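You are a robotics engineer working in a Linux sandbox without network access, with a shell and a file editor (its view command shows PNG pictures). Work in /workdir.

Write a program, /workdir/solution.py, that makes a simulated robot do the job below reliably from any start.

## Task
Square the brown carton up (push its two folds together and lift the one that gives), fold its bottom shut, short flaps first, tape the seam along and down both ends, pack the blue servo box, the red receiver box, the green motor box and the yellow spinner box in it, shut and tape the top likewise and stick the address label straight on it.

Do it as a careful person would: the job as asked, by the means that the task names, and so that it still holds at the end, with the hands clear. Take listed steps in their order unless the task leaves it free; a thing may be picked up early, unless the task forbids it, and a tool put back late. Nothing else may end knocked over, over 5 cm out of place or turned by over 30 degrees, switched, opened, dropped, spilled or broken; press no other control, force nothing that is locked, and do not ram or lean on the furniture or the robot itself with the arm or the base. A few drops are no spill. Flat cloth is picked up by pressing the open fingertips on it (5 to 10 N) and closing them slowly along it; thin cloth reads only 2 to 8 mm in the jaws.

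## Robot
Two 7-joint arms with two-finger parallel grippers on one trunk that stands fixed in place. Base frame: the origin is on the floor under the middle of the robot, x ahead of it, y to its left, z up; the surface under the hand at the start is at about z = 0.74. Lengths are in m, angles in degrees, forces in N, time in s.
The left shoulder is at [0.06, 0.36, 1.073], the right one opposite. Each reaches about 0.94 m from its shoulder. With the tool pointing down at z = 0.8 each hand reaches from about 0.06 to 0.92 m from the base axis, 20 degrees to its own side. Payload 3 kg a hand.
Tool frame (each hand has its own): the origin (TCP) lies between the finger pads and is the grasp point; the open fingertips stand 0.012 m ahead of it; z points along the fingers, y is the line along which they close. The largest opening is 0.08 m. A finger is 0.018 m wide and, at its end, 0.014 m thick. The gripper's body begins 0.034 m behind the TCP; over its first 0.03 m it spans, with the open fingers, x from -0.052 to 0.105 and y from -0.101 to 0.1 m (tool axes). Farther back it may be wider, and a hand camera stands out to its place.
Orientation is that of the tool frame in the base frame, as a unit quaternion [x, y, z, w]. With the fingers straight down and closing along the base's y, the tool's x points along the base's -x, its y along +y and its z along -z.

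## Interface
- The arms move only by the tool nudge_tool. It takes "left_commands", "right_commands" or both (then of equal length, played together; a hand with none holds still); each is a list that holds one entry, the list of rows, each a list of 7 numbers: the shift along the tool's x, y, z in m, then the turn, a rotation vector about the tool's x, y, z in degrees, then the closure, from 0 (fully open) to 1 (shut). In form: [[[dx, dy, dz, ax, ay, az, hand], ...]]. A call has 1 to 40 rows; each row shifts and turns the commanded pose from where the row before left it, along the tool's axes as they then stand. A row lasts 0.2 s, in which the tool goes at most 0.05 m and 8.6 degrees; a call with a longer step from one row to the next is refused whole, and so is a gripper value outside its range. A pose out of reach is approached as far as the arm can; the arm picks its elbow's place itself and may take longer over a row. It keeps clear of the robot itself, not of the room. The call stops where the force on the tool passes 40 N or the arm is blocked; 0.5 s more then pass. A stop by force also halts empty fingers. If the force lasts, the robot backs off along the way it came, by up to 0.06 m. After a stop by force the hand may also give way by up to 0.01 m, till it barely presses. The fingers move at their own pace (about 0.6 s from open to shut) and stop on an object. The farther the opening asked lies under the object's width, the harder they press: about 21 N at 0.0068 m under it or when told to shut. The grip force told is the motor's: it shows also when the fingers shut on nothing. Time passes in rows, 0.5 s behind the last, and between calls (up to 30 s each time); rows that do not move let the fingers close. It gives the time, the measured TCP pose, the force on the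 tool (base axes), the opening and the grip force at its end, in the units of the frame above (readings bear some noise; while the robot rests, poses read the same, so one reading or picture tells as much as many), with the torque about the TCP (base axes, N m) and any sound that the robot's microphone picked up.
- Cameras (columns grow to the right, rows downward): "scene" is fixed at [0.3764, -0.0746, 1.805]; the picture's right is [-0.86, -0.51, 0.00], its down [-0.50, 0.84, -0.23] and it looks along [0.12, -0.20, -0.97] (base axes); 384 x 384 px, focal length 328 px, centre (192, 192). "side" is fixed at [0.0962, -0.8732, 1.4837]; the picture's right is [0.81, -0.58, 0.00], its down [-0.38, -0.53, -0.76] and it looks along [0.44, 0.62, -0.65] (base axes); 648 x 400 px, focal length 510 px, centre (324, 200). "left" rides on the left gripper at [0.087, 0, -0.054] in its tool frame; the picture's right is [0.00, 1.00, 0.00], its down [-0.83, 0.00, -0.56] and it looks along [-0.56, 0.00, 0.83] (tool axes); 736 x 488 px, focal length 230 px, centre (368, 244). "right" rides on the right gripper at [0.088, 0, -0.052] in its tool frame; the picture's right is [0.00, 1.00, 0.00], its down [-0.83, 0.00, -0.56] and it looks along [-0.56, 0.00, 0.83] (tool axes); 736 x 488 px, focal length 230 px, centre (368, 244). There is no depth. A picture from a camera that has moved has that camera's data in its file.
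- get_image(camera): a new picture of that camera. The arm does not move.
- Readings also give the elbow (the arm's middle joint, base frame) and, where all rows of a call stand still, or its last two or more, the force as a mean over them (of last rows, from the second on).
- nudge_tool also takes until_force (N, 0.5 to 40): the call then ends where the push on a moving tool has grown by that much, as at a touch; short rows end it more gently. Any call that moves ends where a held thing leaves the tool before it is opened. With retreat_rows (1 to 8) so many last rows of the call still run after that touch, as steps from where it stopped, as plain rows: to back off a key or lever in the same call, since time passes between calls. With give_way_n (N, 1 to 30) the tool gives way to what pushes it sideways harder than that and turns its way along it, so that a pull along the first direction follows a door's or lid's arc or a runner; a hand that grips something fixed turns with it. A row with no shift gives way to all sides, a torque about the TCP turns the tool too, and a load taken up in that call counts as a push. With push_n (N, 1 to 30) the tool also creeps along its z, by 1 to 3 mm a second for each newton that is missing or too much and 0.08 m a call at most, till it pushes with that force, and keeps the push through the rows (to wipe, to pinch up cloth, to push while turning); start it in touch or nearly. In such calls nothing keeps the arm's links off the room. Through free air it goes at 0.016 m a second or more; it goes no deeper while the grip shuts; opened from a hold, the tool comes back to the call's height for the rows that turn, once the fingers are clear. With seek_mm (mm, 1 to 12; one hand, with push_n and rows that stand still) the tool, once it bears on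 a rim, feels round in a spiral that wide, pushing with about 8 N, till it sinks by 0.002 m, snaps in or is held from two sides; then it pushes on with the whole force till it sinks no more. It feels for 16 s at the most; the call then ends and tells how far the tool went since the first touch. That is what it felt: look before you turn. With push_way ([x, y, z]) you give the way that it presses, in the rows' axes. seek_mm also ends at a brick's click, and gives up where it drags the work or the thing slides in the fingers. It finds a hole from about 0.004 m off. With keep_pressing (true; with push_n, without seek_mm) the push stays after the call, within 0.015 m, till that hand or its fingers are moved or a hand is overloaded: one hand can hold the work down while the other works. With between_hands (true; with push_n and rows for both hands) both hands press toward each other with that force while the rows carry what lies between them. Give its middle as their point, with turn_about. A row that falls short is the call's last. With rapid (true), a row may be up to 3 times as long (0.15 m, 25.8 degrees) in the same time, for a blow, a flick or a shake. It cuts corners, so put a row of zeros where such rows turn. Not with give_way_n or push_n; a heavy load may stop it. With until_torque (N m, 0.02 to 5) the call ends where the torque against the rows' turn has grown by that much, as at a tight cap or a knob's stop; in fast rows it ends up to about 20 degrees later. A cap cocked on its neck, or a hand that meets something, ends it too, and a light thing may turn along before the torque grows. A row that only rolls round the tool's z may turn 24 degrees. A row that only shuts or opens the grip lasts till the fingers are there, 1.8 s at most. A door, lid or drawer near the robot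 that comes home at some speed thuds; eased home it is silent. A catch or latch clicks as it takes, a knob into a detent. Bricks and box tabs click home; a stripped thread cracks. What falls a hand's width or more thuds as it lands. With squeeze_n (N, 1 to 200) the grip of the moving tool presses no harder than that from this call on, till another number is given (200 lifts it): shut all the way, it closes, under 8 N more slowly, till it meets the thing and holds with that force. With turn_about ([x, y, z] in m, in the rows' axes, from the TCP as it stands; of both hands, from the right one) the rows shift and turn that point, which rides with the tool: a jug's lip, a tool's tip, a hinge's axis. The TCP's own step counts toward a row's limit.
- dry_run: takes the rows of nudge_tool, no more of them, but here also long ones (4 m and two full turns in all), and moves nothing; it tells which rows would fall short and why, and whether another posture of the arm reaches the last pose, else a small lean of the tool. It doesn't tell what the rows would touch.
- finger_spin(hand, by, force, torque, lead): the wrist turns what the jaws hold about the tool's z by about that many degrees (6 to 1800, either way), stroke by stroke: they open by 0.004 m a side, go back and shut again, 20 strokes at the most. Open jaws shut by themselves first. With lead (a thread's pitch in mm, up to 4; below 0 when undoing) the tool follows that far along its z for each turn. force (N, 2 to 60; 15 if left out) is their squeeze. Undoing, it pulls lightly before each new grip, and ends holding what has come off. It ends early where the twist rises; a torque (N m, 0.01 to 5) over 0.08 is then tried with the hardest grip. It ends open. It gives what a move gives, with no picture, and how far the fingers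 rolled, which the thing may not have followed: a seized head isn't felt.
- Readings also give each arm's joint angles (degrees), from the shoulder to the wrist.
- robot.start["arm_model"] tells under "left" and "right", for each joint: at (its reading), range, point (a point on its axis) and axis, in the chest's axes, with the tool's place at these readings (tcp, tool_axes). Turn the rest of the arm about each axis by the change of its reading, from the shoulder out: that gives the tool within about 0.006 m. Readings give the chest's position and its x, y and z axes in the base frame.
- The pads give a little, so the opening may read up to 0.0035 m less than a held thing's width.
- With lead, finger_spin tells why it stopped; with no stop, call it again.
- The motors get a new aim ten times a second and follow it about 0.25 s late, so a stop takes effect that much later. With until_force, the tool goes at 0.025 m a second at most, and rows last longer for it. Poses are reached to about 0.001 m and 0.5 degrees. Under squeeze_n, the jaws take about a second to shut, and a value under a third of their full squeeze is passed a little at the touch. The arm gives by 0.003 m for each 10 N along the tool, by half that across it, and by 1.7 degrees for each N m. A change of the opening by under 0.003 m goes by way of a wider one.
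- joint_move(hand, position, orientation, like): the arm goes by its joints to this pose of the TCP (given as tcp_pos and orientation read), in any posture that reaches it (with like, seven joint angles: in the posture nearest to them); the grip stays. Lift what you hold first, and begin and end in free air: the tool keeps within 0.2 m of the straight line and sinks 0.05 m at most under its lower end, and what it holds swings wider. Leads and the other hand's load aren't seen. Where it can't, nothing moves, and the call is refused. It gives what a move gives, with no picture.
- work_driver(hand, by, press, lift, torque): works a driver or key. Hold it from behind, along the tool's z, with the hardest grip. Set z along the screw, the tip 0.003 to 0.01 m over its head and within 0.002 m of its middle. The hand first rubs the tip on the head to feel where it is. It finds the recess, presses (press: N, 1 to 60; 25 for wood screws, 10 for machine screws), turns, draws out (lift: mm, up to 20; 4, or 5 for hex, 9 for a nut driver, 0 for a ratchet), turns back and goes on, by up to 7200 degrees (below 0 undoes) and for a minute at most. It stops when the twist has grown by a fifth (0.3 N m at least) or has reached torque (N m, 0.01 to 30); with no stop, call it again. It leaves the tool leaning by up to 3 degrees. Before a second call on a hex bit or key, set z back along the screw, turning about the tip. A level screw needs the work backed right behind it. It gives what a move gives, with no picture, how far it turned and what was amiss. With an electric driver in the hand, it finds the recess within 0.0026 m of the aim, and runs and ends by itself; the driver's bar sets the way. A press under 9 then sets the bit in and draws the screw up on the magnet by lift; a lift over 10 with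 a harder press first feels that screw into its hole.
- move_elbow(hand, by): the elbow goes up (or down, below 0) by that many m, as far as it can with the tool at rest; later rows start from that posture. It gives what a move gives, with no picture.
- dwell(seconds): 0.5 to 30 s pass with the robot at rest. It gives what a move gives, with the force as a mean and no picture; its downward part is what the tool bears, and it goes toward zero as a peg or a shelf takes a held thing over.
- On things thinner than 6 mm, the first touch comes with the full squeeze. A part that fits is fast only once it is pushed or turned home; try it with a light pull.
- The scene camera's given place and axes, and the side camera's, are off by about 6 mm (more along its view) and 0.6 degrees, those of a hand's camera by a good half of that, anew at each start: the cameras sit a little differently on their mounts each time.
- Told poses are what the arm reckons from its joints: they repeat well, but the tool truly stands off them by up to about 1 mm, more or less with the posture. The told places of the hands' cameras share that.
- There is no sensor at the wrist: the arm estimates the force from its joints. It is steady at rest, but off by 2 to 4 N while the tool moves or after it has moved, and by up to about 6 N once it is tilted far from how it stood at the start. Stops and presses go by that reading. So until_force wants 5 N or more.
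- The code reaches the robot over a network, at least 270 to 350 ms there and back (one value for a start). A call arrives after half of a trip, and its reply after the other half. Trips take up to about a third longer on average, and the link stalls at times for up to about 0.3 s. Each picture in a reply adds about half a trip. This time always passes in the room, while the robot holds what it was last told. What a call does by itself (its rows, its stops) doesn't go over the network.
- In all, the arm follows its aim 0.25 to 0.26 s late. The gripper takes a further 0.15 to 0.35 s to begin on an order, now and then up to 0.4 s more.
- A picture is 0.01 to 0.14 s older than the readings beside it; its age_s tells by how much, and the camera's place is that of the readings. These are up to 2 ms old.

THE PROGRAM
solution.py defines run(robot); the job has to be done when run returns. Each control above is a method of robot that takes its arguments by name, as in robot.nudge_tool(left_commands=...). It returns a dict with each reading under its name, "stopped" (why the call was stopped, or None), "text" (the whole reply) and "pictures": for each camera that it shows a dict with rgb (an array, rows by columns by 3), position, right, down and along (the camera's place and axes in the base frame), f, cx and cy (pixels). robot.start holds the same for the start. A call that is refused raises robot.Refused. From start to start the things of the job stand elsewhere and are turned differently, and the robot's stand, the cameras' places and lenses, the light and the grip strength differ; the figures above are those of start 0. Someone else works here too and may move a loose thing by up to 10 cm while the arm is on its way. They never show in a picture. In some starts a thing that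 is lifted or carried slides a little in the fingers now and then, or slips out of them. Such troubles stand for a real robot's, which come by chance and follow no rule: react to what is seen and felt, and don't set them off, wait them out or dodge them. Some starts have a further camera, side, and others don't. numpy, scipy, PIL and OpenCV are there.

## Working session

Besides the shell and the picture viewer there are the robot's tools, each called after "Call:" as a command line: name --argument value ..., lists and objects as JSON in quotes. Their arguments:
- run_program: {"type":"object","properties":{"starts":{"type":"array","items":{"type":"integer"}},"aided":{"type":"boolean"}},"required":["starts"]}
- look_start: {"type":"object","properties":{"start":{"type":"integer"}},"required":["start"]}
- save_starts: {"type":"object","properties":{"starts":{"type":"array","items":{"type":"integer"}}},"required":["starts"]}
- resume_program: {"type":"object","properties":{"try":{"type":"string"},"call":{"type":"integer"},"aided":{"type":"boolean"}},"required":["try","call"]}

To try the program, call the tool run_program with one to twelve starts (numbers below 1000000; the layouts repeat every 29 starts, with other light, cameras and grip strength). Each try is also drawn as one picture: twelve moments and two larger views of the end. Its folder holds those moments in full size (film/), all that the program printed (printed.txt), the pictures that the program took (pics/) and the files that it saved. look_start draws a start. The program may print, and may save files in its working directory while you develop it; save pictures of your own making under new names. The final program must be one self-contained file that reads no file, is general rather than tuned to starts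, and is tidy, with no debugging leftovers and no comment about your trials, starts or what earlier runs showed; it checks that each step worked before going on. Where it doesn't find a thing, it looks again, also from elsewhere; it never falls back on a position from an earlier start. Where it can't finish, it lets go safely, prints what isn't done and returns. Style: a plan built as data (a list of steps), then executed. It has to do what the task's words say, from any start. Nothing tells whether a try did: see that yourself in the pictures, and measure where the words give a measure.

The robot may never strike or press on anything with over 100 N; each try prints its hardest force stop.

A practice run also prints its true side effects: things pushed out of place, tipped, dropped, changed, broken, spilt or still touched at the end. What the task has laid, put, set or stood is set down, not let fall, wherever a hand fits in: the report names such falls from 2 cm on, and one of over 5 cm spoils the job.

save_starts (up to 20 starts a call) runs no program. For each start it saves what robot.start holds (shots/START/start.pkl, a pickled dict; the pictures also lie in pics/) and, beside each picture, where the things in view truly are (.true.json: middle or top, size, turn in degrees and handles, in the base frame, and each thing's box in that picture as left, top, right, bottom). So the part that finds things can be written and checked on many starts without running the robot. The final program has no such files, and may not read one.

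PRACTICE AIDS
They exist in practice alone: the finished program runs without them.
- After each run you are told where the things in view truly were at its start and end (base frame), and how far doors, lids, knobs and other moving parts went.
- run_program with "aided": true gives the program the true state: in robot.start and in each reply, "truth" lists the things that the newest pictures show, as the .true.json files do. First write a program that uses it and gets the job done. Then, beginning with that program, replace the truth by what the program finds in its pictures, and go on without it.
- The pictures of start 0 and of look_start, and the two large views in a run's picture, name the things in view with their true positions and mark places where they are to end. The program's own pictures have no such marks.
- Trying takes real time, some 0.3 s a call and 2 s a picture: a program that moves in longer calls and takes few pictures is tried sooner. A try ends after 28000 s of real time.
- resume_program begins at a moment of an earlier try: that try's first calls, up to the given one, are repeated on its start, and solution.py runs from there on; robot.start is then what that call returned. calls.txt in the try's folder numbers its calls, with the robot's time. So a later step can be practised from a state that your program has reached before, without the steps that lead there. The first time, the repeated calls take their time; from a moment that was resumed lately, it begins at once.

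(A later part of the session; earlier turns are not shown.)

```bash
cd /workdir; sed -n 1,420p src/p6_job.py
```

```text
# ---------------------------------------------------------------- the job

# Where the hands wait, and the arms' joint angles there.
PARK = {"left": (vec(0.35, 0.35, 1.1), DOWN), "right": (vec(0.45, -0.62, 1.1), DOWN)}
POSTURE = {"left": (0, -50, 0, 157, 0, 74, 0), "right": (-33, -15, 0, 130, 0, 65, -33)}
# For taping the right shoulder is turned, to keep clear of the gun's handle. For labelling the elbow is up, clear of the left arm.
GUN_POSTURE = (0, -18, -31, 130, -10, 65, -26)
LABEL_POSTURE = (-8, 25, 16, 100, 0, 105, 100)

# Opening the flat carton: the raised wall's angle and how far each hand pushes its fold in. The fold gives only if it is
# pushed at its crease, so each new attempt pushes at another height.
OPENING = [(2, 0.012), (8, 0.012), (14, 0.008), (20, 0.005), (26, 0.003), (31, 0.002), (36, 0.002)]
CREASE_HEIGHTS = (0, -0.0017, 0.0017)

# The tape gun's way, in stretches. Each has the roller's stations as (x beyond the carton's end, z over its top, pitch),
# a pace, and perhaps the push (x, z) with which the carton should bear the roller at its end.
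DOWN_FAR_END = [([(0.03, 0.045, 102), (0.021, 0, 108), (0.019, -0.05, 112)], 0.015, None)]
OVER_FAR_END = [
    ([(0.004, 0.012, 112), (0.003, 0.019, 108), (-0.006, 0.019, 97), (-0.008, 0.012, 95)], 0.003, (0, 2)),
    ([(-0.014, 0.008, 93)], 0.003, (0, 8)),
    ([(-0.034, 0.008, 89)], 0.005, (0, 8)),
    ([(-0.068, 0.008, 85)], 0.006, (0, 8)),
]
DOWN_NEAR_END = [
    ([(-0.105, 0.008, 83)], 0.008, (0, 8)),
    ([(-0.062, 0.008, 80)], 0.008, (0, 8)),
    ([(-0.025, 0.008, 72), (0.002, 0.008, 62)], 0.008, None),
    ([(0.016, 0.008, 55), (0.015, -0.003, 20), (0.007, -0.005, 20)], 0.004, (-6, 0)),
    ([(0.007, -0.017, 20)], 0.004, (-6, 0)),
    ([(0.007, -0.044, 20)], 0.006, None),
    ([(0.018, -0.05, 25), (0.02, -0.05, 55), (0.064, -0.05, 55)], 0.005, None),
    ([(0.074, 0.05, 62)], 0.02, None),
]
GUN_STIFFNESS = 2000
# Up the far end the roller dabs the tape on, since the grip yields under a steady push in that direction.
DAB_HEIGHTS, DAB_DEPTHS = (-0.044, -0.031, -0.018, -0.005), (0.002, -0.002, -0.006)

# Where the left camera looks at the carton from, as (x, y, height over it); the right one stands opposite.
SIDE_VIEWS = (-0.08, 0.2, 0.17), (0.05, 0.22, 0.26)


class Roller:
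    """Leads the held tape gun over the carton. Its slide along the handle is felt, its slide across is seen."""

    def __init__(self, arms, eyes, carton):
        self.arms, self.eyes, self.carton = arms, eyes, carton
        self.handle = (block(*GUN_HANDLE) - GUN_GRASP - Z * GRASP_OFFSET) @ DOWN
        self.slide, self.first, self.rest = np.zeros(3), np.zeros(3), None
        self.see_slide()
        self.first, self.slide = self.slide, np.zeros(3)

    def see_slide(self):
        """Tells whether the handle is seen to lie much as it was taken."""
        turns = self.slide[2] + vec(0, 5, -5, 10, -10, 15, -15)
        slide, support = self.eyes.slide_of(*self.eyes.look("right"), "red", self.handle, Z, turns)
        if support > 0.55:
            self.slide[1:] = (slide - self.first)[1:]
        return support > 0.55 and abs(self.slide[2]) < 8

    def pose(self, x, z, pitch):
        """The hand's pose at a station. Where the elbow can't bend enough, the gun is swung a little about its roller."""
        poses = [allow_for(self.slide, *placed(beside(self.carton.site, x, 0, yaw), [taping(0, self.carton.top() + z, pitch)]))
                 for yaw in range(9)]
        return next((pose for pose in poses if stretch("right", *pose) > SHORTEST - 0.01), poses[-1])

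    def dab(self):
        """Stick the tape on up the far end. The first dab goes deeper till the tape is heard to unroll."""
        for x in DAB_DEPTHS:
            first, *others = [[(0.009, z - 0.001, 112)] + [(x, z, 112)] * 4 for z in DAB_HEIGHTS]
            self.run([(first + others[0][:1], 0.003, None)], 1)
            if self.arms.heard("rip"):
                break
        self.run([(sum(others, [])[1:], 0.003, None)], 1)

    def run(self, stretches, end):
        """While the handle lies nearly level, it doesn't stand out in the pictures, and isn't looked at."""
        arms = self.arms
        for stations, pace, push in stretches:
            require(arms.width("right") > 0.01, "the tape gun slipped out")
            if stations[0][2] > 30:
                self.see_slide()
            try:
                arms.go("right", *(self.pose(end * (LENGTH + x), z, pitch) for x, z, pitch in stations), pace=pace, degrees=3.5)
            except OutOfReach:
                arms.shift("right", Y * -0.06)  # The arm is cramped at the trunk, and gets free sideways.
                raise
            self.rest = arms.force("right") if self.rest is None else self.rest
            if push:
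                wanted = vec(push[0], 0, push[1])
                missing = (wanted - arms.force("right") + self.rest) @ unit(wanted)
                self.slide[0] = np.clip(self.slide[0] + missing / GUN_STIFFNESS, -0.02, 0.012)


class Job:
    def __init__(self, robot):
        self.arms = Arms(robot)
        self.eyes = Eyes(robot, self.arms)
        self.stages, self.sites, self.packed = stages(), {}, {}
        self.bench = self.carton = self.doubted = self.sought = self.gun_home = None
        self.laden, self.put_down = (), None
        self.crease_heights = itertools.cycle(CREASE_HEIGHTS)

    # ---- getting about, and looking

    def ceiling(self):
        """The height at which a hand passes over everything."""
        return max(TABLE + 0.115, np.vstack(self.carton.pieces())[:, 2].max() + 0.03) if self.carton else TABLE + 0.16

    def reach(self, site, left=None, right=None, opening=0.0):
        """Take the empty hands over everything to poses of a site's frame. A hand without a pose gets out of the way."""
        poses = {hand: pose for hand, pose in zip(HANDS, (left, right)) if pose and hand not in self.laden}
        self.arms.opening.update({hand: width for hand, width in zip(HANDS, np.broadcast_to(opening, 2)) if hand in poses})
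        self.arms.travel(self.ceiling() + 0.1 * bool(self.laden), **{**PARK, **dict(zip(poses, placed(site, poses.values())))})
        self.arms.settle()

    def park(self, *hands, posture=None):
        """Take empty hands to where they wait, and undo what their arms have wound up."""
        for hand in hands:
            with contextlib.suppress(OutOfReach):
                self.arms.travel(self.ceiling() + 0.06, **{hand: PARK[hand]}, tries=1)
            self.arms.take_posture(hand, PARK[hand], posture or POSTURE[hand])

    def look_from(self, **views):
        self.reach((0, 0, 0), **{hand: within_reach(hand, pose) for hand, pose in views.items()}, opening=0.08)
        return self.eyes.look(*(hand for hand in views if hand not in self.laden))

    def look_over(self, site, height, aside=0.13):
        """Two pictures of a place, by the nearer hand."""
        hand = "left" if site[1] > -0.22 else "right"
        views = placed((*site[:2], 0), [facing(-aside, y, height, TABLE) for y in (-0.05, 0.05)])
        return [picture for pose in views for picture in self.look_from(**{hand: pose})]

    def hidden(self, pictures, *things):
        for picture, thing in itertools.product(pictures, things):
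            picture.hide(thing.pieces())
        return pictures

    def locate(self, name, pictures, finder, *hiding, enough=0.5, otherwise=None):
        """Find a thing in the pictures, and look closer if they leave a doubt."""
        thing, support = finder(self.hidden(pictures, *hiding))
        if support < enough:
            closer = self.hidden(self.look_over(thing.site, max(self.ceiling() + 0.1, 1.0)), *hiding)
            thing, support = likeliest([(thing, min(support, 0.4)), finder(closer), finder(pictures + closer)])
        require(support > 0.35 or otherwise, f"the {name} isn't found")
        return thing if support > 0.35 else otherwise

    def take_stock(self):
        """Find everything that is still on the table."""
        pictures = self.eyes.survey(self.ceiling())
        bench = self.bench = self.bench or Bench(*table_edges(pictures), leaflet_foot(pictures))
        self.carton = self.carton or self.locate("carton", pictures, lambda seen: find_flat(seen, bench))
        tall = [self.carton] * (self.carton.middle is not None)
        bench.feeder = bench.feeder or self.locate("label", pictures, lambda seen: find_feeder(seen, bench), *tall)
        bench.gun = self.locate("tape gun", pictures, lambda seen: find_gun(seen, bench), *tall, otherwise=self.gun_home)
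        for name in BOXES:
            if name not in self.packed:
                self.locate_box(name, self.hidden(pictures, bench.gun))

    def locate_box(self, name, pictures):
        """A box stands on the table, unless it has fallen into the carton or onto something."""
        bench, (x, y, _) = self.bench, self.carton.site
        box, support = find_box(pictures, name, bench.area(), [TABLE])
        if support < 0.5 and self.carton.middle == ON_BOTTOM:
            bases = [FLOOR] + [other.base + other.size[2] for other in self.packed.values()]
            inside, more = find_box(self.look_over(self.carton.site, 1.04, 0.04), name, (x - 0.1, x + 0.1, y - 0.07, y + 0.07), bases)
            if more > max(support, 0.25):
                self.packed[name] = inside
                bench.boxes.pop(name, None)
                return
        strayed = name == self.sought or (name in bench.boxes and math.dist(box.site[:2], bench.boxes[name].site[:2]) > 0.012)
        if support < 0.5 or strayed:
            bases, region = TABLE + vec(0, 0.02, 0.04, 0.075, 0.115), np.add(bench.area(), (-0.02, 0, 0, 0.05))
            box = self.locate(f"{name} box", pictures, lambda seen: find_box(seen, name, region, bases), bench.gun, enough=1.1)
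        bench.boxes[name] = box

    def see_carton(self):
        """Look at the carton from two sides and take its site and angles from the pictures, which are given back."""
        corners, pictures = np.vstack(self.carton.pieces()), []
        middle, top = (corners.min(axis=0) + corners.max(axis=0)) / 2, corners[:, 2].max()
        for x, y, above in SIDE_VIEWS:
            height, target = max(top, TABLE + 0.1) + above, max(top - 0.04, TABLE)
            pair = placed((*middle[:2], 0), [facing(x, y, height, target), facing(-x, -y, height, target)])
            pictures += self.look_from(**dict(zip(HANDS, pair)))
            carton, support = self.carton.seek(pictures)
            if support > 0.52 and len(pictures) > 1:
                break
        require(support > 0.4, "the carton isn't found")
        self.carton = carton
        return pictures

    def confirm_carton(self, *hands):
        """A last look from close by; gives the carton's site. A doubt that a full look has cleared isn't raised again."""
        carton, doubted = self.carton, self.doubted
        found, support = carton.fitted(self.eyes.look(*hands), carton.values(), 4, reaches=(20, 12, 8, 5, 4, 3))
        if support > 0.4 and gap(found.site, carton.site) < 0.019:
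            return found.site
        self.doubted = carton.site
        require(doubted is not None and gap(doubted, carton.site) < 0.005, "the carton seems to have moved")
        return carton.site

    # ---- the boxes

    def home_in(self, name, hand, kind, shape, site, pose_at, distances):
        """Bring a hand nearer to a thing in stages, with a look at each. Gives the thing's site."""
        for distance in distances:
            seen, support = fit(self.eyes.look(hand), kind, standing(lambda: shape), site, (0.006, 0.006, 5))
            require(support > 0.2 and gap(seen, site) < 0.016, f"the {name} isn't where it was")
            site = seen
            self.arms.go(hand, backed(pose_at(site), distance), **({"pace": 0.03} if distance else {"until_force": 10}))
        require(agree(self.arms.pose(hand), pose_at(site), 0.005, 6), f"the hand met something at the {name}")
        return site

    def pick(self, name, grasp):
        """Take a box up. Gives its corners in the tool's frame. A grasp that fails is remembered as a miss."""
        arms, box, hand = self.arms, self.bench.boxes[name], grasp.hand
        self.sought = name
        self.bench.misses.append((hand, box.pose(grasp, grasp.askew)))
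        self.reach((0, 0, 0), **{hand: backed(box.pose(grasp, grasp.askew), 0.075)}, opening=box.opening(grasp))
        box.site = self.home_in(f"{name} box", hand, name, box_shape(box.size, box.base), box.site,
                                lambda site: Box(site, box.size, box.base).pose(grasp, grasp.askew), (0.03, 0))
        require(-0.0065 < arms.grip(hand, 0) - box.width(grasp) < 0.0035 + 0.0004 * abs(grasp.askew), f"the {name} box isn't gripped")
        self.bench.misses.pop()
        pose = arms.aim[hand]
        self.laden, self.put_down = (hand,), lambda: self.put_back(hand, pose)
        arms.go(hand, moved(backed(pose, 0.04), Z * 0.005), pace=0.02)
        p, R = box.pose(grasp)
        return (box.corners() - p) @ R

    def bring(self, name, hand, pose):
        """Carry a box over everything to the hand's pose."""
        self.arms.travel(self.ceiling() + self.bench.boxes[name].size[2] - 0.004, **{hand: pose})
        require(self.arms.width(hand) > 0.01, f"the {name} box slipped out")

    def set_down(self, hand, pose):
        """Lower the box from over the pose till it stands, and let it go."""
        arms = self.arms
        arms.go(hand, moved(pose, Z * 0.025), pace=0.025)
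        arms.go(hand, moved(pose, Z * -0.002), until_force=8, pace=0.005)
        width = arms.width(hand)
        arms.grip(hand, min(width + 0.012, 0.08) if width > 0.01 else 0.06)
        self.laden, self.put_down = (), None
        arms.shift(hand, Z * 0.06, pace=0.015)

    def put_back(self, hand, pose):
        if self.arms.width(hand) > 0.01:
            self.arms.travel(self.ceiling() + 0.05, **{hand: moved(pose, Z * 0.04)})
            self.set_down(hand, pose)

    def put_aside(self, name, busy, carton):
        """Move a box out of the busy points, to where it can be taken from beside the carton's solids."""
        bench, box = self.bench, self.bench.boxes[name]
        grasp = bench.best_grasp(box, bench.solids(name) + self.carton.solids())
        there = bench.spot_for(name, grasp, busy, carton)
        pose = standing_on(self.pick(name, grasp), there.pose(grasp)[1], there)
        self.bring(name, grasp.hand, moved(pose, Z * 0.045))
        self.set_down(grasp.hand, pose)
        self.check_box(name, grasp.hand, there)
        bench.boxes[name] = there

    def check_box(self, name, hand, there):
        shape = box_shape(there.size, there.base)
        site, support = fit(self.eyes.look(hand), name, standing(lambda: shape), there.site, (0.006, 0.006, 5))
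        require(support > 0.22 and gap(site, there.site) < 0.035, f"the {name} box doesn't stand where it was put")
        there.site, self.sought = site, None

    def choose_sites(self):
        """Where to work. Gives the points that the work takes up."""
        self.sites = {name: stage.best_site(self.bench) for name, stage in self.stages.items() if name != "label"}
        lying, site = self.stages["lying"], self.carton.site
        if gap(site, self.sites["lying"]) < 0.012 or lying.cost(self.bench, site) < lying.cost(self.bench, self.sites["lying"]) + 0.03:
            self.sites["lying"] = site
        swept = [at(between_site, filled(tube_shape(2))) for between_site in self.bench.slide(site, self.sites["lying"])]
        return thinned(np.vstack([at(site, self.stages[name].points) for name, site in self.sites.items()] + swept))

    def make_room(self):
        """Put aside the boxes that are in the way of the work, or couldn't be got at beside the open carton."""
        if self.carton.angles[0] > 15:
            return
        bench, busy = self.bench, self.choose_sites()
        carton = Carton(self.sites["top up"], ON_BOTTOM, (-45, -20, -75, -75)).solids()
        waiting = [name for name, box in bench.boxes.items() if clearance(busy, box.solids()) < ELBOW_ROOM
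                   or bench.packing_grasp(box, bench.solids(name) + carton).shortfall > 0.004]
        while waiting:
            name = min(waiting, key=lambda n: bench.best_grasp(bench.boxes[n], bench.solids(n)).shortfall)
            waiting.remove(name)
            self.put_aside(name, busy, carton)

    def slot(self, box, grasp, side):
        """The box as it would stand at one side of the carton, on the floor or on a packed one; the hand's orientation."""
        offset = side * max(0.032, box.size[grasp.quarter % 2] / 2 + 0.004)
        site = beside(self.carton.site, 0, offset, -90 * (side + grasp.quarter))
        column = Box(site, (*box.size[:2], 0.2)).solids()
        tops = [other.base + other.size[2] for other in self.packed.values() if clearance(filled([other.corners()]), column) < -0.006]
        there = Box(site, box.size, max([FLOOR] + tops))
        return there, there.pose(grasp._replace(tilt=PACKING_TILTS[0]))[1]

    def pack(self, name):
        if name in self.packed:
            return
        arms, bench, carton = self.arms, self.bench, self.carton.solids()
        if bench.packing_grasp(bench.boxes[name], bench.solids(name) + carton).shortfall > 0.005:
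            self.put_aside(name, at(self.carton.site, self.stages["top up"].points), carton)
        box = bench.boxes[name]
        grasp = bench.packing_grasp(box, bench.solids(name) + carton)
        side, corners = min((1, -1), key=lambda side: self.slot(box, grasp, side)[0].base), self.pick(name, grasp)
        there, R = self.slot(box, grasp, side)
        self.bring(name, "right", (vec(*there.site[:2], 1.0), R))
        self.carton.site = self.confirm_carton("right")
        there, R = self.slot(box, grasp, side)
        pose = standing_on(corners, R, there)
        arms.go("right", moved(pose, Z * (0.92 - pose[0][2])))
        self.set_down("right", pose)
        arms.go("right", moved(pose, Z * (1.0 - pose[0][2])))
        self.check_box(name, "right", there)
        self.packed[name] = there
        del bench.boxes[name]

    # ---- the carton

    def slide_carton(self):
        """Draw the flat carton under two fingertips to the place where it is opened."""
        self.see_carton()
        arms, start, goal = self.arms, self.carton.site, self.sites["lying"]
        if gap(start, goal) < 0.012 or self.carton.angles[0] > 15:
            return
        self.reach(start, right=on_flat(0.07), opening=0.08)
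        self.confirm_carton("right")
        arms.move(right=placed(start, [on_flat(0.015)]))
        arms.move(right=placed(start, [on_flat(-0.004)]), pace=0.004)
        arms.move(right=[placed(site, [on_flat(-0.004)])[0] for site in self.bench.slide(start, goal)], pace=0.012, degrees=3)
        arms.shift("right", Z * 0.03, pace=0.01)
        self.carton.site = goal
        self.see_carton()
        self.make_room()
        require(gap(self.carton.site, self.sites["lying"]) < 0.012, "the flat carton didn't follow the fingers")

    def take_folds(self, pair):
        """Bring the hands from above and from outside to these poses at the lying carton's folds."""
        outside = [moved(pose, Y * out) for pose, out in zip(pair, (0.014, -0.018))]
        self.reach(self.carton.site, *(moved(pose, Z * 0.1) for pose in outside), opening=(0, 0.08))
        self.confirm_carton(*HANDS)
        self.arms.pair(self.carton.site, [[moved(pose, Z * 0.008) for pose in outside]], pace=0.02)
        self.arms.pair(self.carton.site, [outside, pair], pace=0.003)

    def open_carton(self):
        """Push the folds together and lift the right one, so far that the carton stays half open."""
        if self.carton.angles[0] > 15:
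            return
        arms, site, up = self.arms, self.carton.site, next(self.crease_heights)

        def folds(stations):
            return [(backstop(angle, inward), in_fold(angle, inward, up)) for angle, inward in stations]

        start = max(2, self.carton.angles[0] - 1)
        way = [(start, 0.002)] + [(max(angle, start), inward) for angle, inward in OPENING]
        self.take_folds(*folds(way[:1]))
        arms.pair(site, folds(way[1:3]), pace=0.0025)
        arms.pair(site, folds(way[3:]), pace=0.006)
        gave = (arms.force("left") - arms.force("right"))[1] / 2 < 13
        if gave:
            arms.pair(site, folds((angle, 0.002) for angle in ramp(40, 76, 4)), pace=0.006, degrees=3)
            arms.wait(3)
        back = [(angle, 0.002) for angle in (ramp(72, 24, 4) if gave else ramp(30, 2, 4))]
        arms.pair(site, folds(back + [(back[-1][0], -0.012)]), pace=0.012)
        self.see_carton()
        require(self.carton.angles[0] > 15, "the fold didn't give")

    def square_up(self):
        """Lead the half-open carton's top over to the left, so far that it springs back square.

        The left hand stops its base till the right one presses on its top."""
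        arms, site, first = self.arms, self.carton.site, min(self.carton.angles[0] - 1, 70)
        rising = [(backstop(a, 0.002, 0.0007), astride(a, np.interp(a, (60, 77), (0.008, 0.003)))) for a in ramp(first, 77, 4)]
        upright = beside(site, 0, -0.01)
        self.take_folds(rising[0])
        arms.pair(site, rising[1:], pace=0.008, degrees=3)
        arms.move(right=placed(upright, [astride(90, up) for up in (0.003, -0.001, -0.006)]), pace=0.008)
        arms.shift("left", at((0, 0, site[2]), (0, 0.04, 0.05)), at((0, 0, site[2]), (0, 0.14, 0.2)), pace=0.02)
        arms.move(right=placed(upright, [astride(a, np.interp(a, (100, 120), (-0.006, -0.003))) for a in ramp(90, 135, 2)]))
        arms.wait(3)
        back = [astride(a, np.interp(a, (80, 132), (0.008, 0))) for a in ramp(132, 80, 3)]
        arms.move(right=placed(upright, back + [moved(back[-1], Z * 0.06)]))
        self.carton = Carton(upright, None, [88])
        self.see_carton()
        require(abs(self.carton.angles[0] - 90) < 6, "the carton isn't square")

    def stand_up(self):
        """Take the carton between both hands and tip it onto its top flaps."""
        if self.carton.middle is not None:
            return
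        arms, (x, y, _) = self.arms, self.sites["bottom up"]
        site, goal = beside(self.carton.site, 0, -0.108 * cos(self.carton.angles[0])), vec(x, y, 0)
        z, half = TABLE + 0.108, LENGTH - 0.0017
        self.reach(site, *clamp(z + 0.12, LENGTH + 0.03, 35, 0))
        self.confirm_carton(*HANDS)
        arms.pair(site, [clamp(z, LENGTH + 0.03, 35, 0), clamp(z, LENGTH + 0.007, 35, 0)], pace=0.025)
        arms.pair(site, [clamp(z, half, 35, 0)], pace=0.004)
        arms.pair(site, [clamp(z + 0.03, half, 35, 0), clamp(z + 0.1, half, 10, 0)], pace=0.01, degrees=3)
        self.carry([(between_site, clamp(z + 0.1, half, 10, roll, roll / 6000))
                    for between_site, roll in zip(np.linspace(site, goal, 19), np.linspace(0, 90, 19))])
        arms.pair(goal, [clamp(ON_FLAPS + 0.02, half, 15, 90, 0.015)], pace=0.012)
        arms.pair(goal, [clamp(ON_FLAPS, out, 15, 90, 0.015) for out in (half, LENGTH + 0.007, LENGTH + 0.04)], pace=0.004)
        self.carton = Carton((x, y, 90), ON_FLAPS, (0, 0, 0, 0))
        self.see_carton()

    def carry(self, stations, **options):
        """Move both hands, with the carton between them, through (site, pair of poses in its frame)."""
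        self.laden, self.put_down = HANDS, lambda: self.lower(*HANDS)
        self.arms.move(*zip(*(placed(site, pair) for site, pair in stations)), **options)
        self.laden, self.put_down = (), None

    def lower(self, *hands):
        self.arms.move(**{hand: [moved(self.arms.aim[hand], Z * -0.18)] for hand in hands}, until_force=6)

    def fold_bottom_short_flaps(self):
        arms, site = self.arms, self.carton.site
        self.reach(site, *on_short_flaps(-25, 0.08), opening=0.08)
        self.confirm_carton(*HANDS)
```

```bash
cd /workdir; sed -n 420,805p src/p6_job.py; cat src/p7_run.py
```

```text
        self.confirm_carton(*HANDS)
        arms.pair(site, [on_short_flaps(a) for a in [*ramp(-25, 90, 10), *ramp(95, 155, 5)]])
        arms.wait(4)
        arms.pair(site, [on_short_flaps(a) for a in ramp(150, 60, 5)] + [on_short_flaps(60, 0.1)])
        self.carton.angles[:2] = 85
        self.see_carton()
        require(min(self.carton.angles[:2]) > 60, "the short flaps didn't stay down")

    def turn_lengthwise(self):
        """Pinch a long flap and turn the carton, so that its seam will point away from the robot."""
        arms, site, goal = self.arms, self.carton.site, self.sites["bottom up"]
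        if abs(site[2] - goal[2]) < 12:
            return
        self.reach(site, right=pinching(0.07), opening=0.04)
        self.confirm_carton("right")
        arms.move(right=placed(site, [pinching(0)]), pace=0.02)
        require(arms.grip("right", 0) > 0.0008, "the long flap isn't gripped")
        way = [placed(between_site, [pinching(0.004)])[0] for between_site in np.linspace(site, goal, 19)]
        arms.move(right=way + placed(goal, [pinching(0)]), pace=0.015)
        arms.grip("right", 0.032)
        arms.shift("right", Z * 0.06)
        self.carton.site = goal
        self.see_carton()
        require(abs(self.carton.site[2] - goal[2]) < 12, "the carton didn't turn")

    def shut_long_flaps(self, x=0.0):
        """Press one long flap down with each hand, so far beyond the carton's middle. Gives the site of that place."""
        site, middle, first = beside(self.carton.site, x, 0), self.carton.middle, min(*self.carton.angles[2:], 45) - 18
        outside = [moved(pose, Y * 0.012 * side) for pose, side in zip(on_long_flaps(middle, first), (1, -1))]
        self.reach(site, *(moved(pose, Z * 0.08) for pose in outside))
        self.confirm_carton(*HANDS)
        self.arms.pair(site, [outside] + [on_long_flaps(middle, a) for a in ramp(first, 95, 5)], pace=0.03)
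        return site

    def fold_long_flaps(self):
        site, middle = self.shut_long_flaps(), self.carton.middle
        self.arms.wait(6)
        way = [on_long_flaps(middle, a) for a in ramp(90, 30, 5)]
        self.arms.pair(site, way + [[moved(pose, Z * 0.06) for pose in way[-1]]])
        self.carton.angles[2:] = 45
        self.see_carton()
        require(min(self.carton.angles[2:]) > 25, "the long flaps didn't stay down")

    def shift_carton(self, stage, extra=lambda sites: 0):
        """If the carton stands badly for the next work, take it between both hands to a better site."""
        arms, stage, site = self.arms, self.stages[stage], self.carton.site
        goal = stage.best_site(self.bench, extra)
        if stage.cost(self.bench, site) + extra(site[None]) < stage.cost(self.bench, goal) + extra(goal[None]) + 0.035:
            return
        z, half = self.carton.middle + 0.015, WIDTH - 0.0012
        self.reach(site, *clamp(z + 0.15, WIDTH + 0.05, 40, 90))
        self.confirm_carton(*HANDS)
        arms.pair(site, [clamp(z + 0.02, WIDTH + 0.03, 28, 90), clamp(z, WIDTH + 0.008, 28, 90)], pace=0.025)
        arms.pair(site, [clamp(z, half, 28, 90), clamp(z + 0.004, half, 28, 90)], pace=0.003)
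        self.carry([(between_site, clamp(z + 0.004, half, 28, 90)) for between_site in np.linspace(site, goal, 6)], pace=0.008, degrees=2)
        arms.pair(goal, [clamp(z, half, 28, 90), clamp(z, WIDTH + 0.008, 28, 90)], pace=0.003)
        arms.pair(goal, [clamp(z + 0.02, WIDTH + 0.04, 28, 90), clamp(z + 0.15, WIDTH + 0.05, 45, 90)], pace=0.025)
        self.carton.site = goal
        self.see_carton()

    def turn_over(self):
        if self.carton.middle == ON_BOTTOM:
            return
        arms, site, goal = self.arms, self.carton.site, self.sites["top up"]
        z, end, half = ON_FLAPS - 0.015, ON_BOTTOM + 0.0155, WIDTH - 0.0012
        self.park("left")
        self.reach(site, *clamp(z + 0.2, WIDTH + 0.08, 70, 0))
        arms.pair(site, [clamp(z + 0.2, WIDTH + 0.08, 40, -45), clamp(z + 0.15, WIDTH + 0.04, 35, -90)])
        self.confirm_carton(*HANDS)
        arms.pair(site, [clamp(z, WIDTH + 0.022, 35, -90), clamp(z, WIDTH + 0.007, 35, -90)], pace=0.025)
        arms.pair(site, [clamp(z, half, 35, -90)], pace=0.004)
        arms.pair(site, [clamp(z + 0.03, half, 35, -90), clamp(z + 0.11, half, 10, -90)], pace=0.01, degrees=3)
        self.carry([(between_site, clamp(z + 0.11, half, 10, roll))
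                    for between_site, roll in zip(np.linspace(site, goal, 29), np.linspace(-90, 90, 29))])
        arms.pair(goal, [clamp(end + 0.08, half, 28, 90), clamp(end + 0.01, half, 28, 90)], pace=0.01, degrees=3)
        arms.pair(goal, [clamp(end, half, 28, 90), clamp(end, WIDTH + 0.007, 28, 90)], pace=0.004)
        arms.pair(goal, [clamp(end + 0.02, WIDTH + 0.04, 28, 90), clamp(end + 0.2, WIDTH + 0.06, 50, 90)], pace=0.02)
        self.carton = Carton(goal, ON_BOTTOM, (0, 0, 0, 0))
        self.see_carton()

    def spread_long_flaps(self):
        """Bend the long flaps outward, to make way for the hand."""
        arms, site = self.arms, self.carton.site
        first = max(self.carton.angles[2:]) + 8
        self.reach(site, *(moved(pose, Z * 0.06) for pose in in_long_flaps(first, 0.004)))
        self.confirm_carton(*HANDS)
        arms.pair(site, [in_long_flaps(first, 0.004)] + [in_long_flaps(a) for a in ramp(first, -125, 5)], pace=0.02)
        arms.wait(2)
        arms.pair(site, [in_long_flaps(a) for a in ramp(-115, -55, 10)] + [[moved(pose, Z * 0.08) for pose in in_long_flaps(-55)]])
        self.carton.angles[2:] = -60
        self.see_carton()
        require(max(self.carton.angles[2:]) < -40, "the long flaps didn't stay spread")

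    def bend_short_flaps(self, folding, ends, hold):
        """Top up: the left hand holds the carton down while the right one bends each short flap to its angle."""
        arms, site = self.arms, self.carton.site
        self.reach(site, left=on_rim(0.09), opening=0 if folding else 0.08)
        self.confirm_carton("left")
        arms.move(left=placed(site, [on_rim(0.008)]), pace=0.02)
        arms.move(left=placed(site, [on_rim(-0.007)]), pace=0.004)
        arms.opening["right"] = 0
        for inward, angle, end in zip((X, -X), self.carton.angles, ends):
            first = angle - 10 if folding else angle + 6
            start = on_short_flap(inward, first, folding, 0.005)
            arms.travel(self.ceiling(), right=placed(site, [moved(start, Z * 0.04)])[0])
            arms.move(right=placed(site, [start] + [on_short_flap(inward, a, folding) for a in ramp(first, end, 5)]), pace=0.02)
            arms.wait(hold)
            back = [on_short_flap(inward, a, folding) for a in ramp(end, 85 if folding else -15, 7)]
            arms.move(right=placed(site, back + [moved(back[-1], Z * 0.06)]))
        arms.move(left=placed(site, [on_rim(0.04)]), pace=0.02)

    def spread_short_flaps(self):
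        self.bend_short_flaps(False, (-75, -25), 0.5)
        self.carton.angles[:2] = -35, -10
        self.see_carton()
        require(max(self.carton.angles[:2]) < 3, "the short flaps didn't stay spread")

    def fold_top_short_flaps(self):
        self.see_carton()
        self.bend_short_flaps(True, (155, 155), 4)
        self.carton.angles[:2] = 88
        self.see_carton()
        require(min(self.carton.angles[:2]) > 60, "the short flaps didn't stay down")

    # ---- tape and label

    def grip_gun(self, *hold):
        """Close the right hand on the gun's handle. A grasp that fails is remembered as a miss."""
        arms, gun = self.arms, self.bench.gun
        self.park("right", posture=GUN_POSTURE)
        self.bench.misses.append(("right", gun.grasp(*hold)))
        arms.opening["right"] = GUN_OPENING
        arms.travel(self.ceiling(), right=backed(gun.grasp(*hold), 0.16))
        self.bench.gun = Gun(self.home_in("tape gun", "right", "gun", gun_shape(*gun.lie), gun.site,
                                          lambda site: Gun(site, gun.lie).grasp(*hold), (0.06, 0)), gun.lie)
        require(abs(arms.grip("right", 0) - (0.031 if gun.quarter % 2 else 0.021)) < 0.006, "the tape gun isn't gripped")
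        self.bench.misses.pop()
        return self.bench.gun

    def take_gun(self, backward=0):
        """Its place is kept in mind till it lies there again."""
        gun = self.grip_gun(backward)
        self.gun_home = self.gun_home or gun
        self.laden, self.put_down = ("right",), lambda: self.lay_gun(gun, backward)

    def leave_gun(self, there):
        self.arms.grip("right", GUN_OPENING)
        self.bench.gun, self.laden, self.put_down = there, (), None
        self.arms.go("right", backed(self.arms.aim["right"], 0.15), pace=0.015)

    def drag_gun(self, hold):
        """Draw a gun that is hemmed in out into the open."""
        self.grip_gun(*hold)
        way = self.bench.gun_drag(hold, self.carton.solids())
        require(not self.arms.go("right", *(gun.grasp(*hold) for gun in way), degrees=3, until_force=15), "the tape gun is caught")
        self.leave_gun(way[-1])

    def carry_gun(self, goal, load):
        arms = self.arms
        arms.go("right", *self.bench.gun_way(arms.aim["right"], goal, load, self.carton.solids()), pace=0.03, degrees=6)
        require(arms.width("right") > 0.01, "the tape gun slipped out")

    def lay_gun(self, there, backward=0):
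        arms, pose = self.arms, there.grasp(backward)
        if arms.width("right") < 0.01:
            return
        self.carry_gun(moved(pose, Z * 0.03), there.load(backward))
        arms.go("right", pose, pace=0.005, until_force=10)
        require(arms.width("right") > 0.01, "the tape gun slipped out")
        self.gun_home = None if there is self.gun_home else self.gun_home
        self.leave_gun(there)

    def regrip_gun(self, backward):
        """Hang the gun in the left hand, which turns it, and take it again the proper way."""
        arms, gun = self.arms, self.bench.gun
        twist = 90 + 90 * gun.quarter
        self.carry_gun(moved(hanging_gun(backward), Z * gun.out), gun.load(backward))
        arms.opening["left"] = 0.05
        arms.travel(HANDOVER[2] + 0.144, left=on_hanging_gun(90, 0.045))
        require(not arms.go("left", on_hanging_gun(90), until_force=8), "the left hand met the tape gun")
        require(arms.grip("left", 0) > 0.014, "the left hand missed the tape gun")
        self.laden, self.put_down = ("left",), lambda: self.lower("left")
        arms.grip("right", 0.07)
        arms.shift("right", Y * -0.085, pace=0.02)
        arms.move([on_hanging_gun(angle) for angle in np.linspace(90, twist, 13)],
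                  [hanging_gun(angle, 0.085) for angle in np.linspace(backward, 0, 13)])
        require(not arms.go("right", hanging_gun(0), until_force=8), "the right hand met the tape gun")
        require(arms.grip("right", 0) > 0.014, "the tape gun slipped out")
        self.laden, self.put_down = ("right",), lambda: self.lay_gun(self.gun_home)
        arms.grip("left", 0.05)
        arms.shift("left", Z * 0.045, vec(0, 0.2, 0.045))

    def fetch_gun(self):
        """If the gun has slipped out of the hand, bring it back to its place."""
        bench, gun, carton = self.bench, self.bench.gun, self.carton.solids()
        if not self.gun_home or (not gun.quarter and gap(gun.middle(), self.gun_home.middle()) < 0.025):
            return
        self.park("left")
        least, hold = bench.gun_hold(gun, carton, itertools.product((0, 180), (0, 0.045, 0.082), (0, -15, 15, -30, 30)))
        if bench.gun_hold(gun, carton)[0] > least + 0.003:
            self.drag_gun(hold)
        _, (backward,) = bench.gun_hold(bench.gun, carton)
        self.take_gun(backward)
        if backward or gun.quarter:
            self.regrip_gun(backward)
        self.lay_gun(self.gun_home)

    def hold_shut(self):
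        """Shut the long flaps and leave the left hand on them. Gives the carton's site, which that may have changed."""
        arms, site, top = self.arms, self.carton.site, self.carton.top()
        self.shut_long_flaps(0.065)
        arms.shift("left", Z * 0.009)
        arms.opening["left"] = 0.024
        arms.move(left=placed(site, [over_seam(top, 0.007)]), pace=0.012)
        arms.move(left=placed(site, [over_seam(top, -0.005)]), pace=0.004)
        arms.shift("right", Z * 0.03)
        if self.carton.middle == ON_FLAPS:  # The left fingers have drawn the left wall along.
            site = self.carton.site = beside(site, WIDTH * sin(self.carton.skew - PLAY), 0)
            self.carton.skew = PLAY
        self.carton.angles[:], arms.opening["right"] = 90, 0.08
        arms.travel(self.ceiling(), right=within_reach("right", placed(site, [facing(0.05, -0.22, top + 0.2, top - 0.04)])[0]))
        seen = self.confirm_carton("right")
        self.carton.site = seen if gap(seen, site) > 0.004 else site
        return self.carton.site

    def raise_gun(self, tries=3):
        """Bring the gun over the carton's far end. If it turns in the fingers on the way, take it anew."""
        self.take_gun()
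        roller = Roller(self.arms, self.eyes, self.carton)
        self.carry_gun(roller.pose(LENGTH + 0.03, 0.045, 102), self.gun_home.load())
        if roller.see_slide() or tries == 1:
            return roller
        self.lay_gun(self.gun_home)
        return self.raise_gun(tries - 1)

    def tape(self, stage):
        """The left hand holds the flaps shut; the gun runs up the far end, along the seam and down the near end."""
        arms, top = self.arms, self.carton.top()
        if min(self.carton.angles[2:]) > 70 and self.is_taped():
            return
        self.fetch_gun()
        self.shift_carton(stage)
        site = self.hold_shut()
        roller = self.raise_gun()
        roller.run(DOWN_FAR_END, 1)
        roller.dab()
        roller.run(OVER_FAR_END, 1)
        arms.move(left=placed(site, [over_seam(top, 0.045), moved(over_seam(top, 0.065), Y * 0.08)]), pace=0.02)
        arms.opening["left"] = 0
        arms.move(left=placed(site, [beside_seam(top, 0.05, 0.03), beside_seam(top, 0.01)]), pace=0.02)
        arms.move(left=placed(site, [beside_seam(top, -0.005)]), pace=0.005)
        roller.run(DOWN_NEAR_END, -1)
        arms.move(left=placed(site, [beside_seam(top, 0.03, 0.02), beside_seam(top, 0.15, 0.15)]), pace=0.02)
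        self.lay_gun(self.gun_home)
        self.see_carton()
        require(self.is_taped(), "the tape doesn't cover the seam and both ends")

    def is_taped(self):
        views = zip(HANDS, placed(self.carton.site, at_ends(self.carton.top())))
        seam, *ends = tape_cover([self.look_from(**{hand: pose})[0] for hand, pose in views], self.carton)
        return seam > 0.9 and min(ends) > 0.75

    def take_label(self):
        arms, feeder = self.arms, self.bench.feeder
        hand = np.vstack([hand_points(pose, 0.03) for pose in placed(feeder.site, [at_label(ahead, 0.008) for ahead in (0, -0.025)])])
        self.shift_carton("label", lambda sites: np.array([
            12 * lack(0.008, clearance(hand, Carton(site, ON_BOTTOM, (90,) * 4).solids()[:1])) for site in sites]))
        self.park(*HANDS)
        self.reach(feeder.site, right=at_label(-0.03, 0.09), opening=0.032)
        site, support = find_label(self.eyes.look("right"), feeder.site)
        self.bench.feeder = feeder if support > 0.55 else None
        require(self.bench.feeder, "the label isn't where it was")
        arms.move(right=placed(site, [at_label(-0.025, 0.006)]), pace=0.02)
        arms.move(right=placed(site, [at_label(0, 0.006), at_label(0, 0.002)]), pace=0.005)
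        arms.grip("right", 0)
        arms.move(right=placed(site, [at_label(-0.003, 0.02)]), pace=0.004)
        arms.move(right=placed(site, [at_label(-0.01, 0.1)]), pace=0.008)
        require(find_label(self.eyes.look("right"), site)[1] < 0.6, "the label didn't come off its feeder")
        self.laden = ("right",)

    def stick_label(self):
        """Lay the label down from its free end on; the left fingers hold it while the right ones let go."""
        if not self.laden:
            return
        arms, site = self.arms, self.carton.site
        above = placed(site, [moved(laying(51), Z * 0.1)])[0]
        self.park("left")
        arms.travel(TABLE + 0.28, right=above, pace=0.025, degrees=6)
        arms.take_posture("right", above, LABEL_POSTURE)
        self.confirm_carton("right")
        arms.move(right=placed(site, [moved(laying(51), Z * 0.04)]), pace=0.015)
        arms.travel(self.ceiling(), left=placed(site, [at_held_label()])[0])
        slide, support = self.eyes.slide_of(*self.eyes.look("left", hiding=False), "paper", HELD_LABEL, X)
        require(support > 0.2, "the label isn't in the fingers")
        slide *= np.abs(slide / (0.004, 0.004, 2)).max() > 1

        def lay(poses, **options):
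            arms.go("right", *(allow_for(slide, pose) for pose in placed(site, poses)), **options)

        lay([moved(laying(51), Z * 0.04)])
        lay([laying(a) for a in ramp(51, 13, 6)], pace=0.005)
        self.laden, arms.opening["left"] = (), 0
        arms.travel(self.ceiling(), left=placed(site, [moved(on_label(0.015, 0.05), Y * 0.1)])[0])
        arms.move(left=placed(site, [on_label(0.015, 0.03)]), pace=0.02)
        arms.move(left=placed(site, [on_label(0.015, -0.003)]), pace=0.005)
        arms.grip("right", 0.012)
        lay([moved(laying(13, 50), vec(0.028, 0, 0.008))], pace=0.002, degrees=3)
        lay([moved(laying(13, 50), vec(0.035, 0, 0.06))], pace=0.008)
        arms.move(left=placed(site, [on_label(0.015, 0.025)]), pace=0.006)
        self.park("right")

    def press_label(self):
        """Press the label on, from its near end to its far one, and see that it lies flat and straight."""
        site = self.carton.site
        self.reach(site, left=on_label(0.05, 0.03))
        self.arms.move(left=placed(site, [on_label(along, up) for along in (0.05, 0.08, 0.1) for up in (0.025, -0.003, 0.025)]), pace=0.006)
        pictures = self.see_carton()
        label, support = find_label(pictures, beside(self.carton.site, LABEL_END[0] + LABEL[0] / 2, LABEL_END[1]), LABEL_END[2], 3)
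        require(support > 0.5, "the label doesn't lie flat on the carton")
        require(abs(label[2] - self.carton.site[2]) < 6, "the label is askew")

    # ---- after a setback, and at the end

    def clear_hands(self):
        self.reach((0, 0, 0))

    def draw_off(self, hands):
        arms = self.arms
        for hand in hands:
            if arms.opening[hand] == 0:
                arms.grip(hand, min(arms.width(hand) + 0.012, 0.08))
            with contextlib.suppress(OutOfReach):
                arms.go(hand, moved(backed(arms.aim[hand], 0.025), Z * 0.015), pace=0.01)
        self.park(*hands)

    def let_go(self):
        """Draw the hands off the work, and put down what they hold, unless it is the label."""
        laden = self.laden
        with contextlib.suppress(Trouble):
            self.arms.move(*([self.arms.aim[hand]] * 5 for hand in HANDS))
        self.draw_off([hand for hand in HANDS if hand not in laden])
        if self.put_down:
            self.put_down()
            self.laden, self.put_down = (), None
            self.draw_off(laden)

    def recover(self):
        """Let go, and look at everything anew."""
        self.let_go()
        if self.carton:
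            self.see_carton()
        if self.carton and not self.laden:
            self.take_stock()


# After a setback, the work goes back by so many steps.
Step = namedtuple("Step", "name action arguments back", defaults=((), 0))

PLAN = [
    Step("find the things", Job.take_stock),
    Step("make room", Job.make_room),
    Step("bring the flat carton into reach", Job.slide_carton, back=1),
    Step("push its folds together and lift the one that gives", Job.open_carton, back=2),
    Step("square it up", Job.square_up, back=3),
    Step("stand it bottom up", Job.stand_up),
    Step("fold the bottom's short flaps", Job.fold_bottom_short_flaps),
    Step("turn it lengthwise", Job.turn_lengthwise),
    Step("fold the bottom's long flaps", Job.fold_long_flaps),
    Step("tape the bottom", Job.tape, ["bottom up"]),
    Step("have the tape gun back in its place", Job.fetch_gun),
    Step("turn the carton over", Job.turn_over),
    Step("spread the top's long flaps", Job.spread_long_flaps),
    Step("spread the top's short flaps", Job.spread_short_flaps),
    Step("pack the blue servo box", Job.pack, ["blue"]),
    Step("pack the red receiver box", Job.pack, ["red"]),
    Step("pack the green motor box", Job.pack, ["green"]),
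    Step("pack the yellow spinner box", Job.pack, ["yellow"]),
    Step("fold the top's short flaps", Job.fold_top_short_flaps),
    Step("fold the top's long flaps", Job.fold_long_flaps),
    Step("tape the top", Job.tape, ["top up"]),
    Step("take the label", Job.take_label),
    Step("stick the label on", Job.stick_label),
    Step("press it on", Job.press_label),
    Step("leave the tape gun in its place", Job.fetch_gun),
    Step("clear the hands", Job.clear_hands),
]
ATTEMPTS = 7


def attempt(robot, name, action, *arguments):
    """Tells whether the action went through."""
    try:
        action(*arguments)
        return True
    except (Trouble, robot.Refused, ValueError) as trouble:
        print(f"While trying to {name}: {trouble}")
        return False


def run(robot):
    job, index, settled, setbacks = Job(robot), 0, True, [0] * len(PLAN)
    while index < len(PLAN) and max(setbacks) < ATTEMPTS:
        step = PLAN[index]
        if not settled:
            settled = attempt(robot, "find the things again", job.recover)
            setbacks[index] += not settled
        elif attempt(robot, step.name, step.action, job, *step.arguments):
            index += 1
        else:
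            setbacks[index] += 1
            index, settled = index - step.back, False
    if index < len(PLAN):
        attempt(robot, "let go", job.let_go)
        print("Not done: " + "; ".join(step.name for step in PLAN[index:]))
    else:
        print("The carton is packed, taped and labelled.")
```

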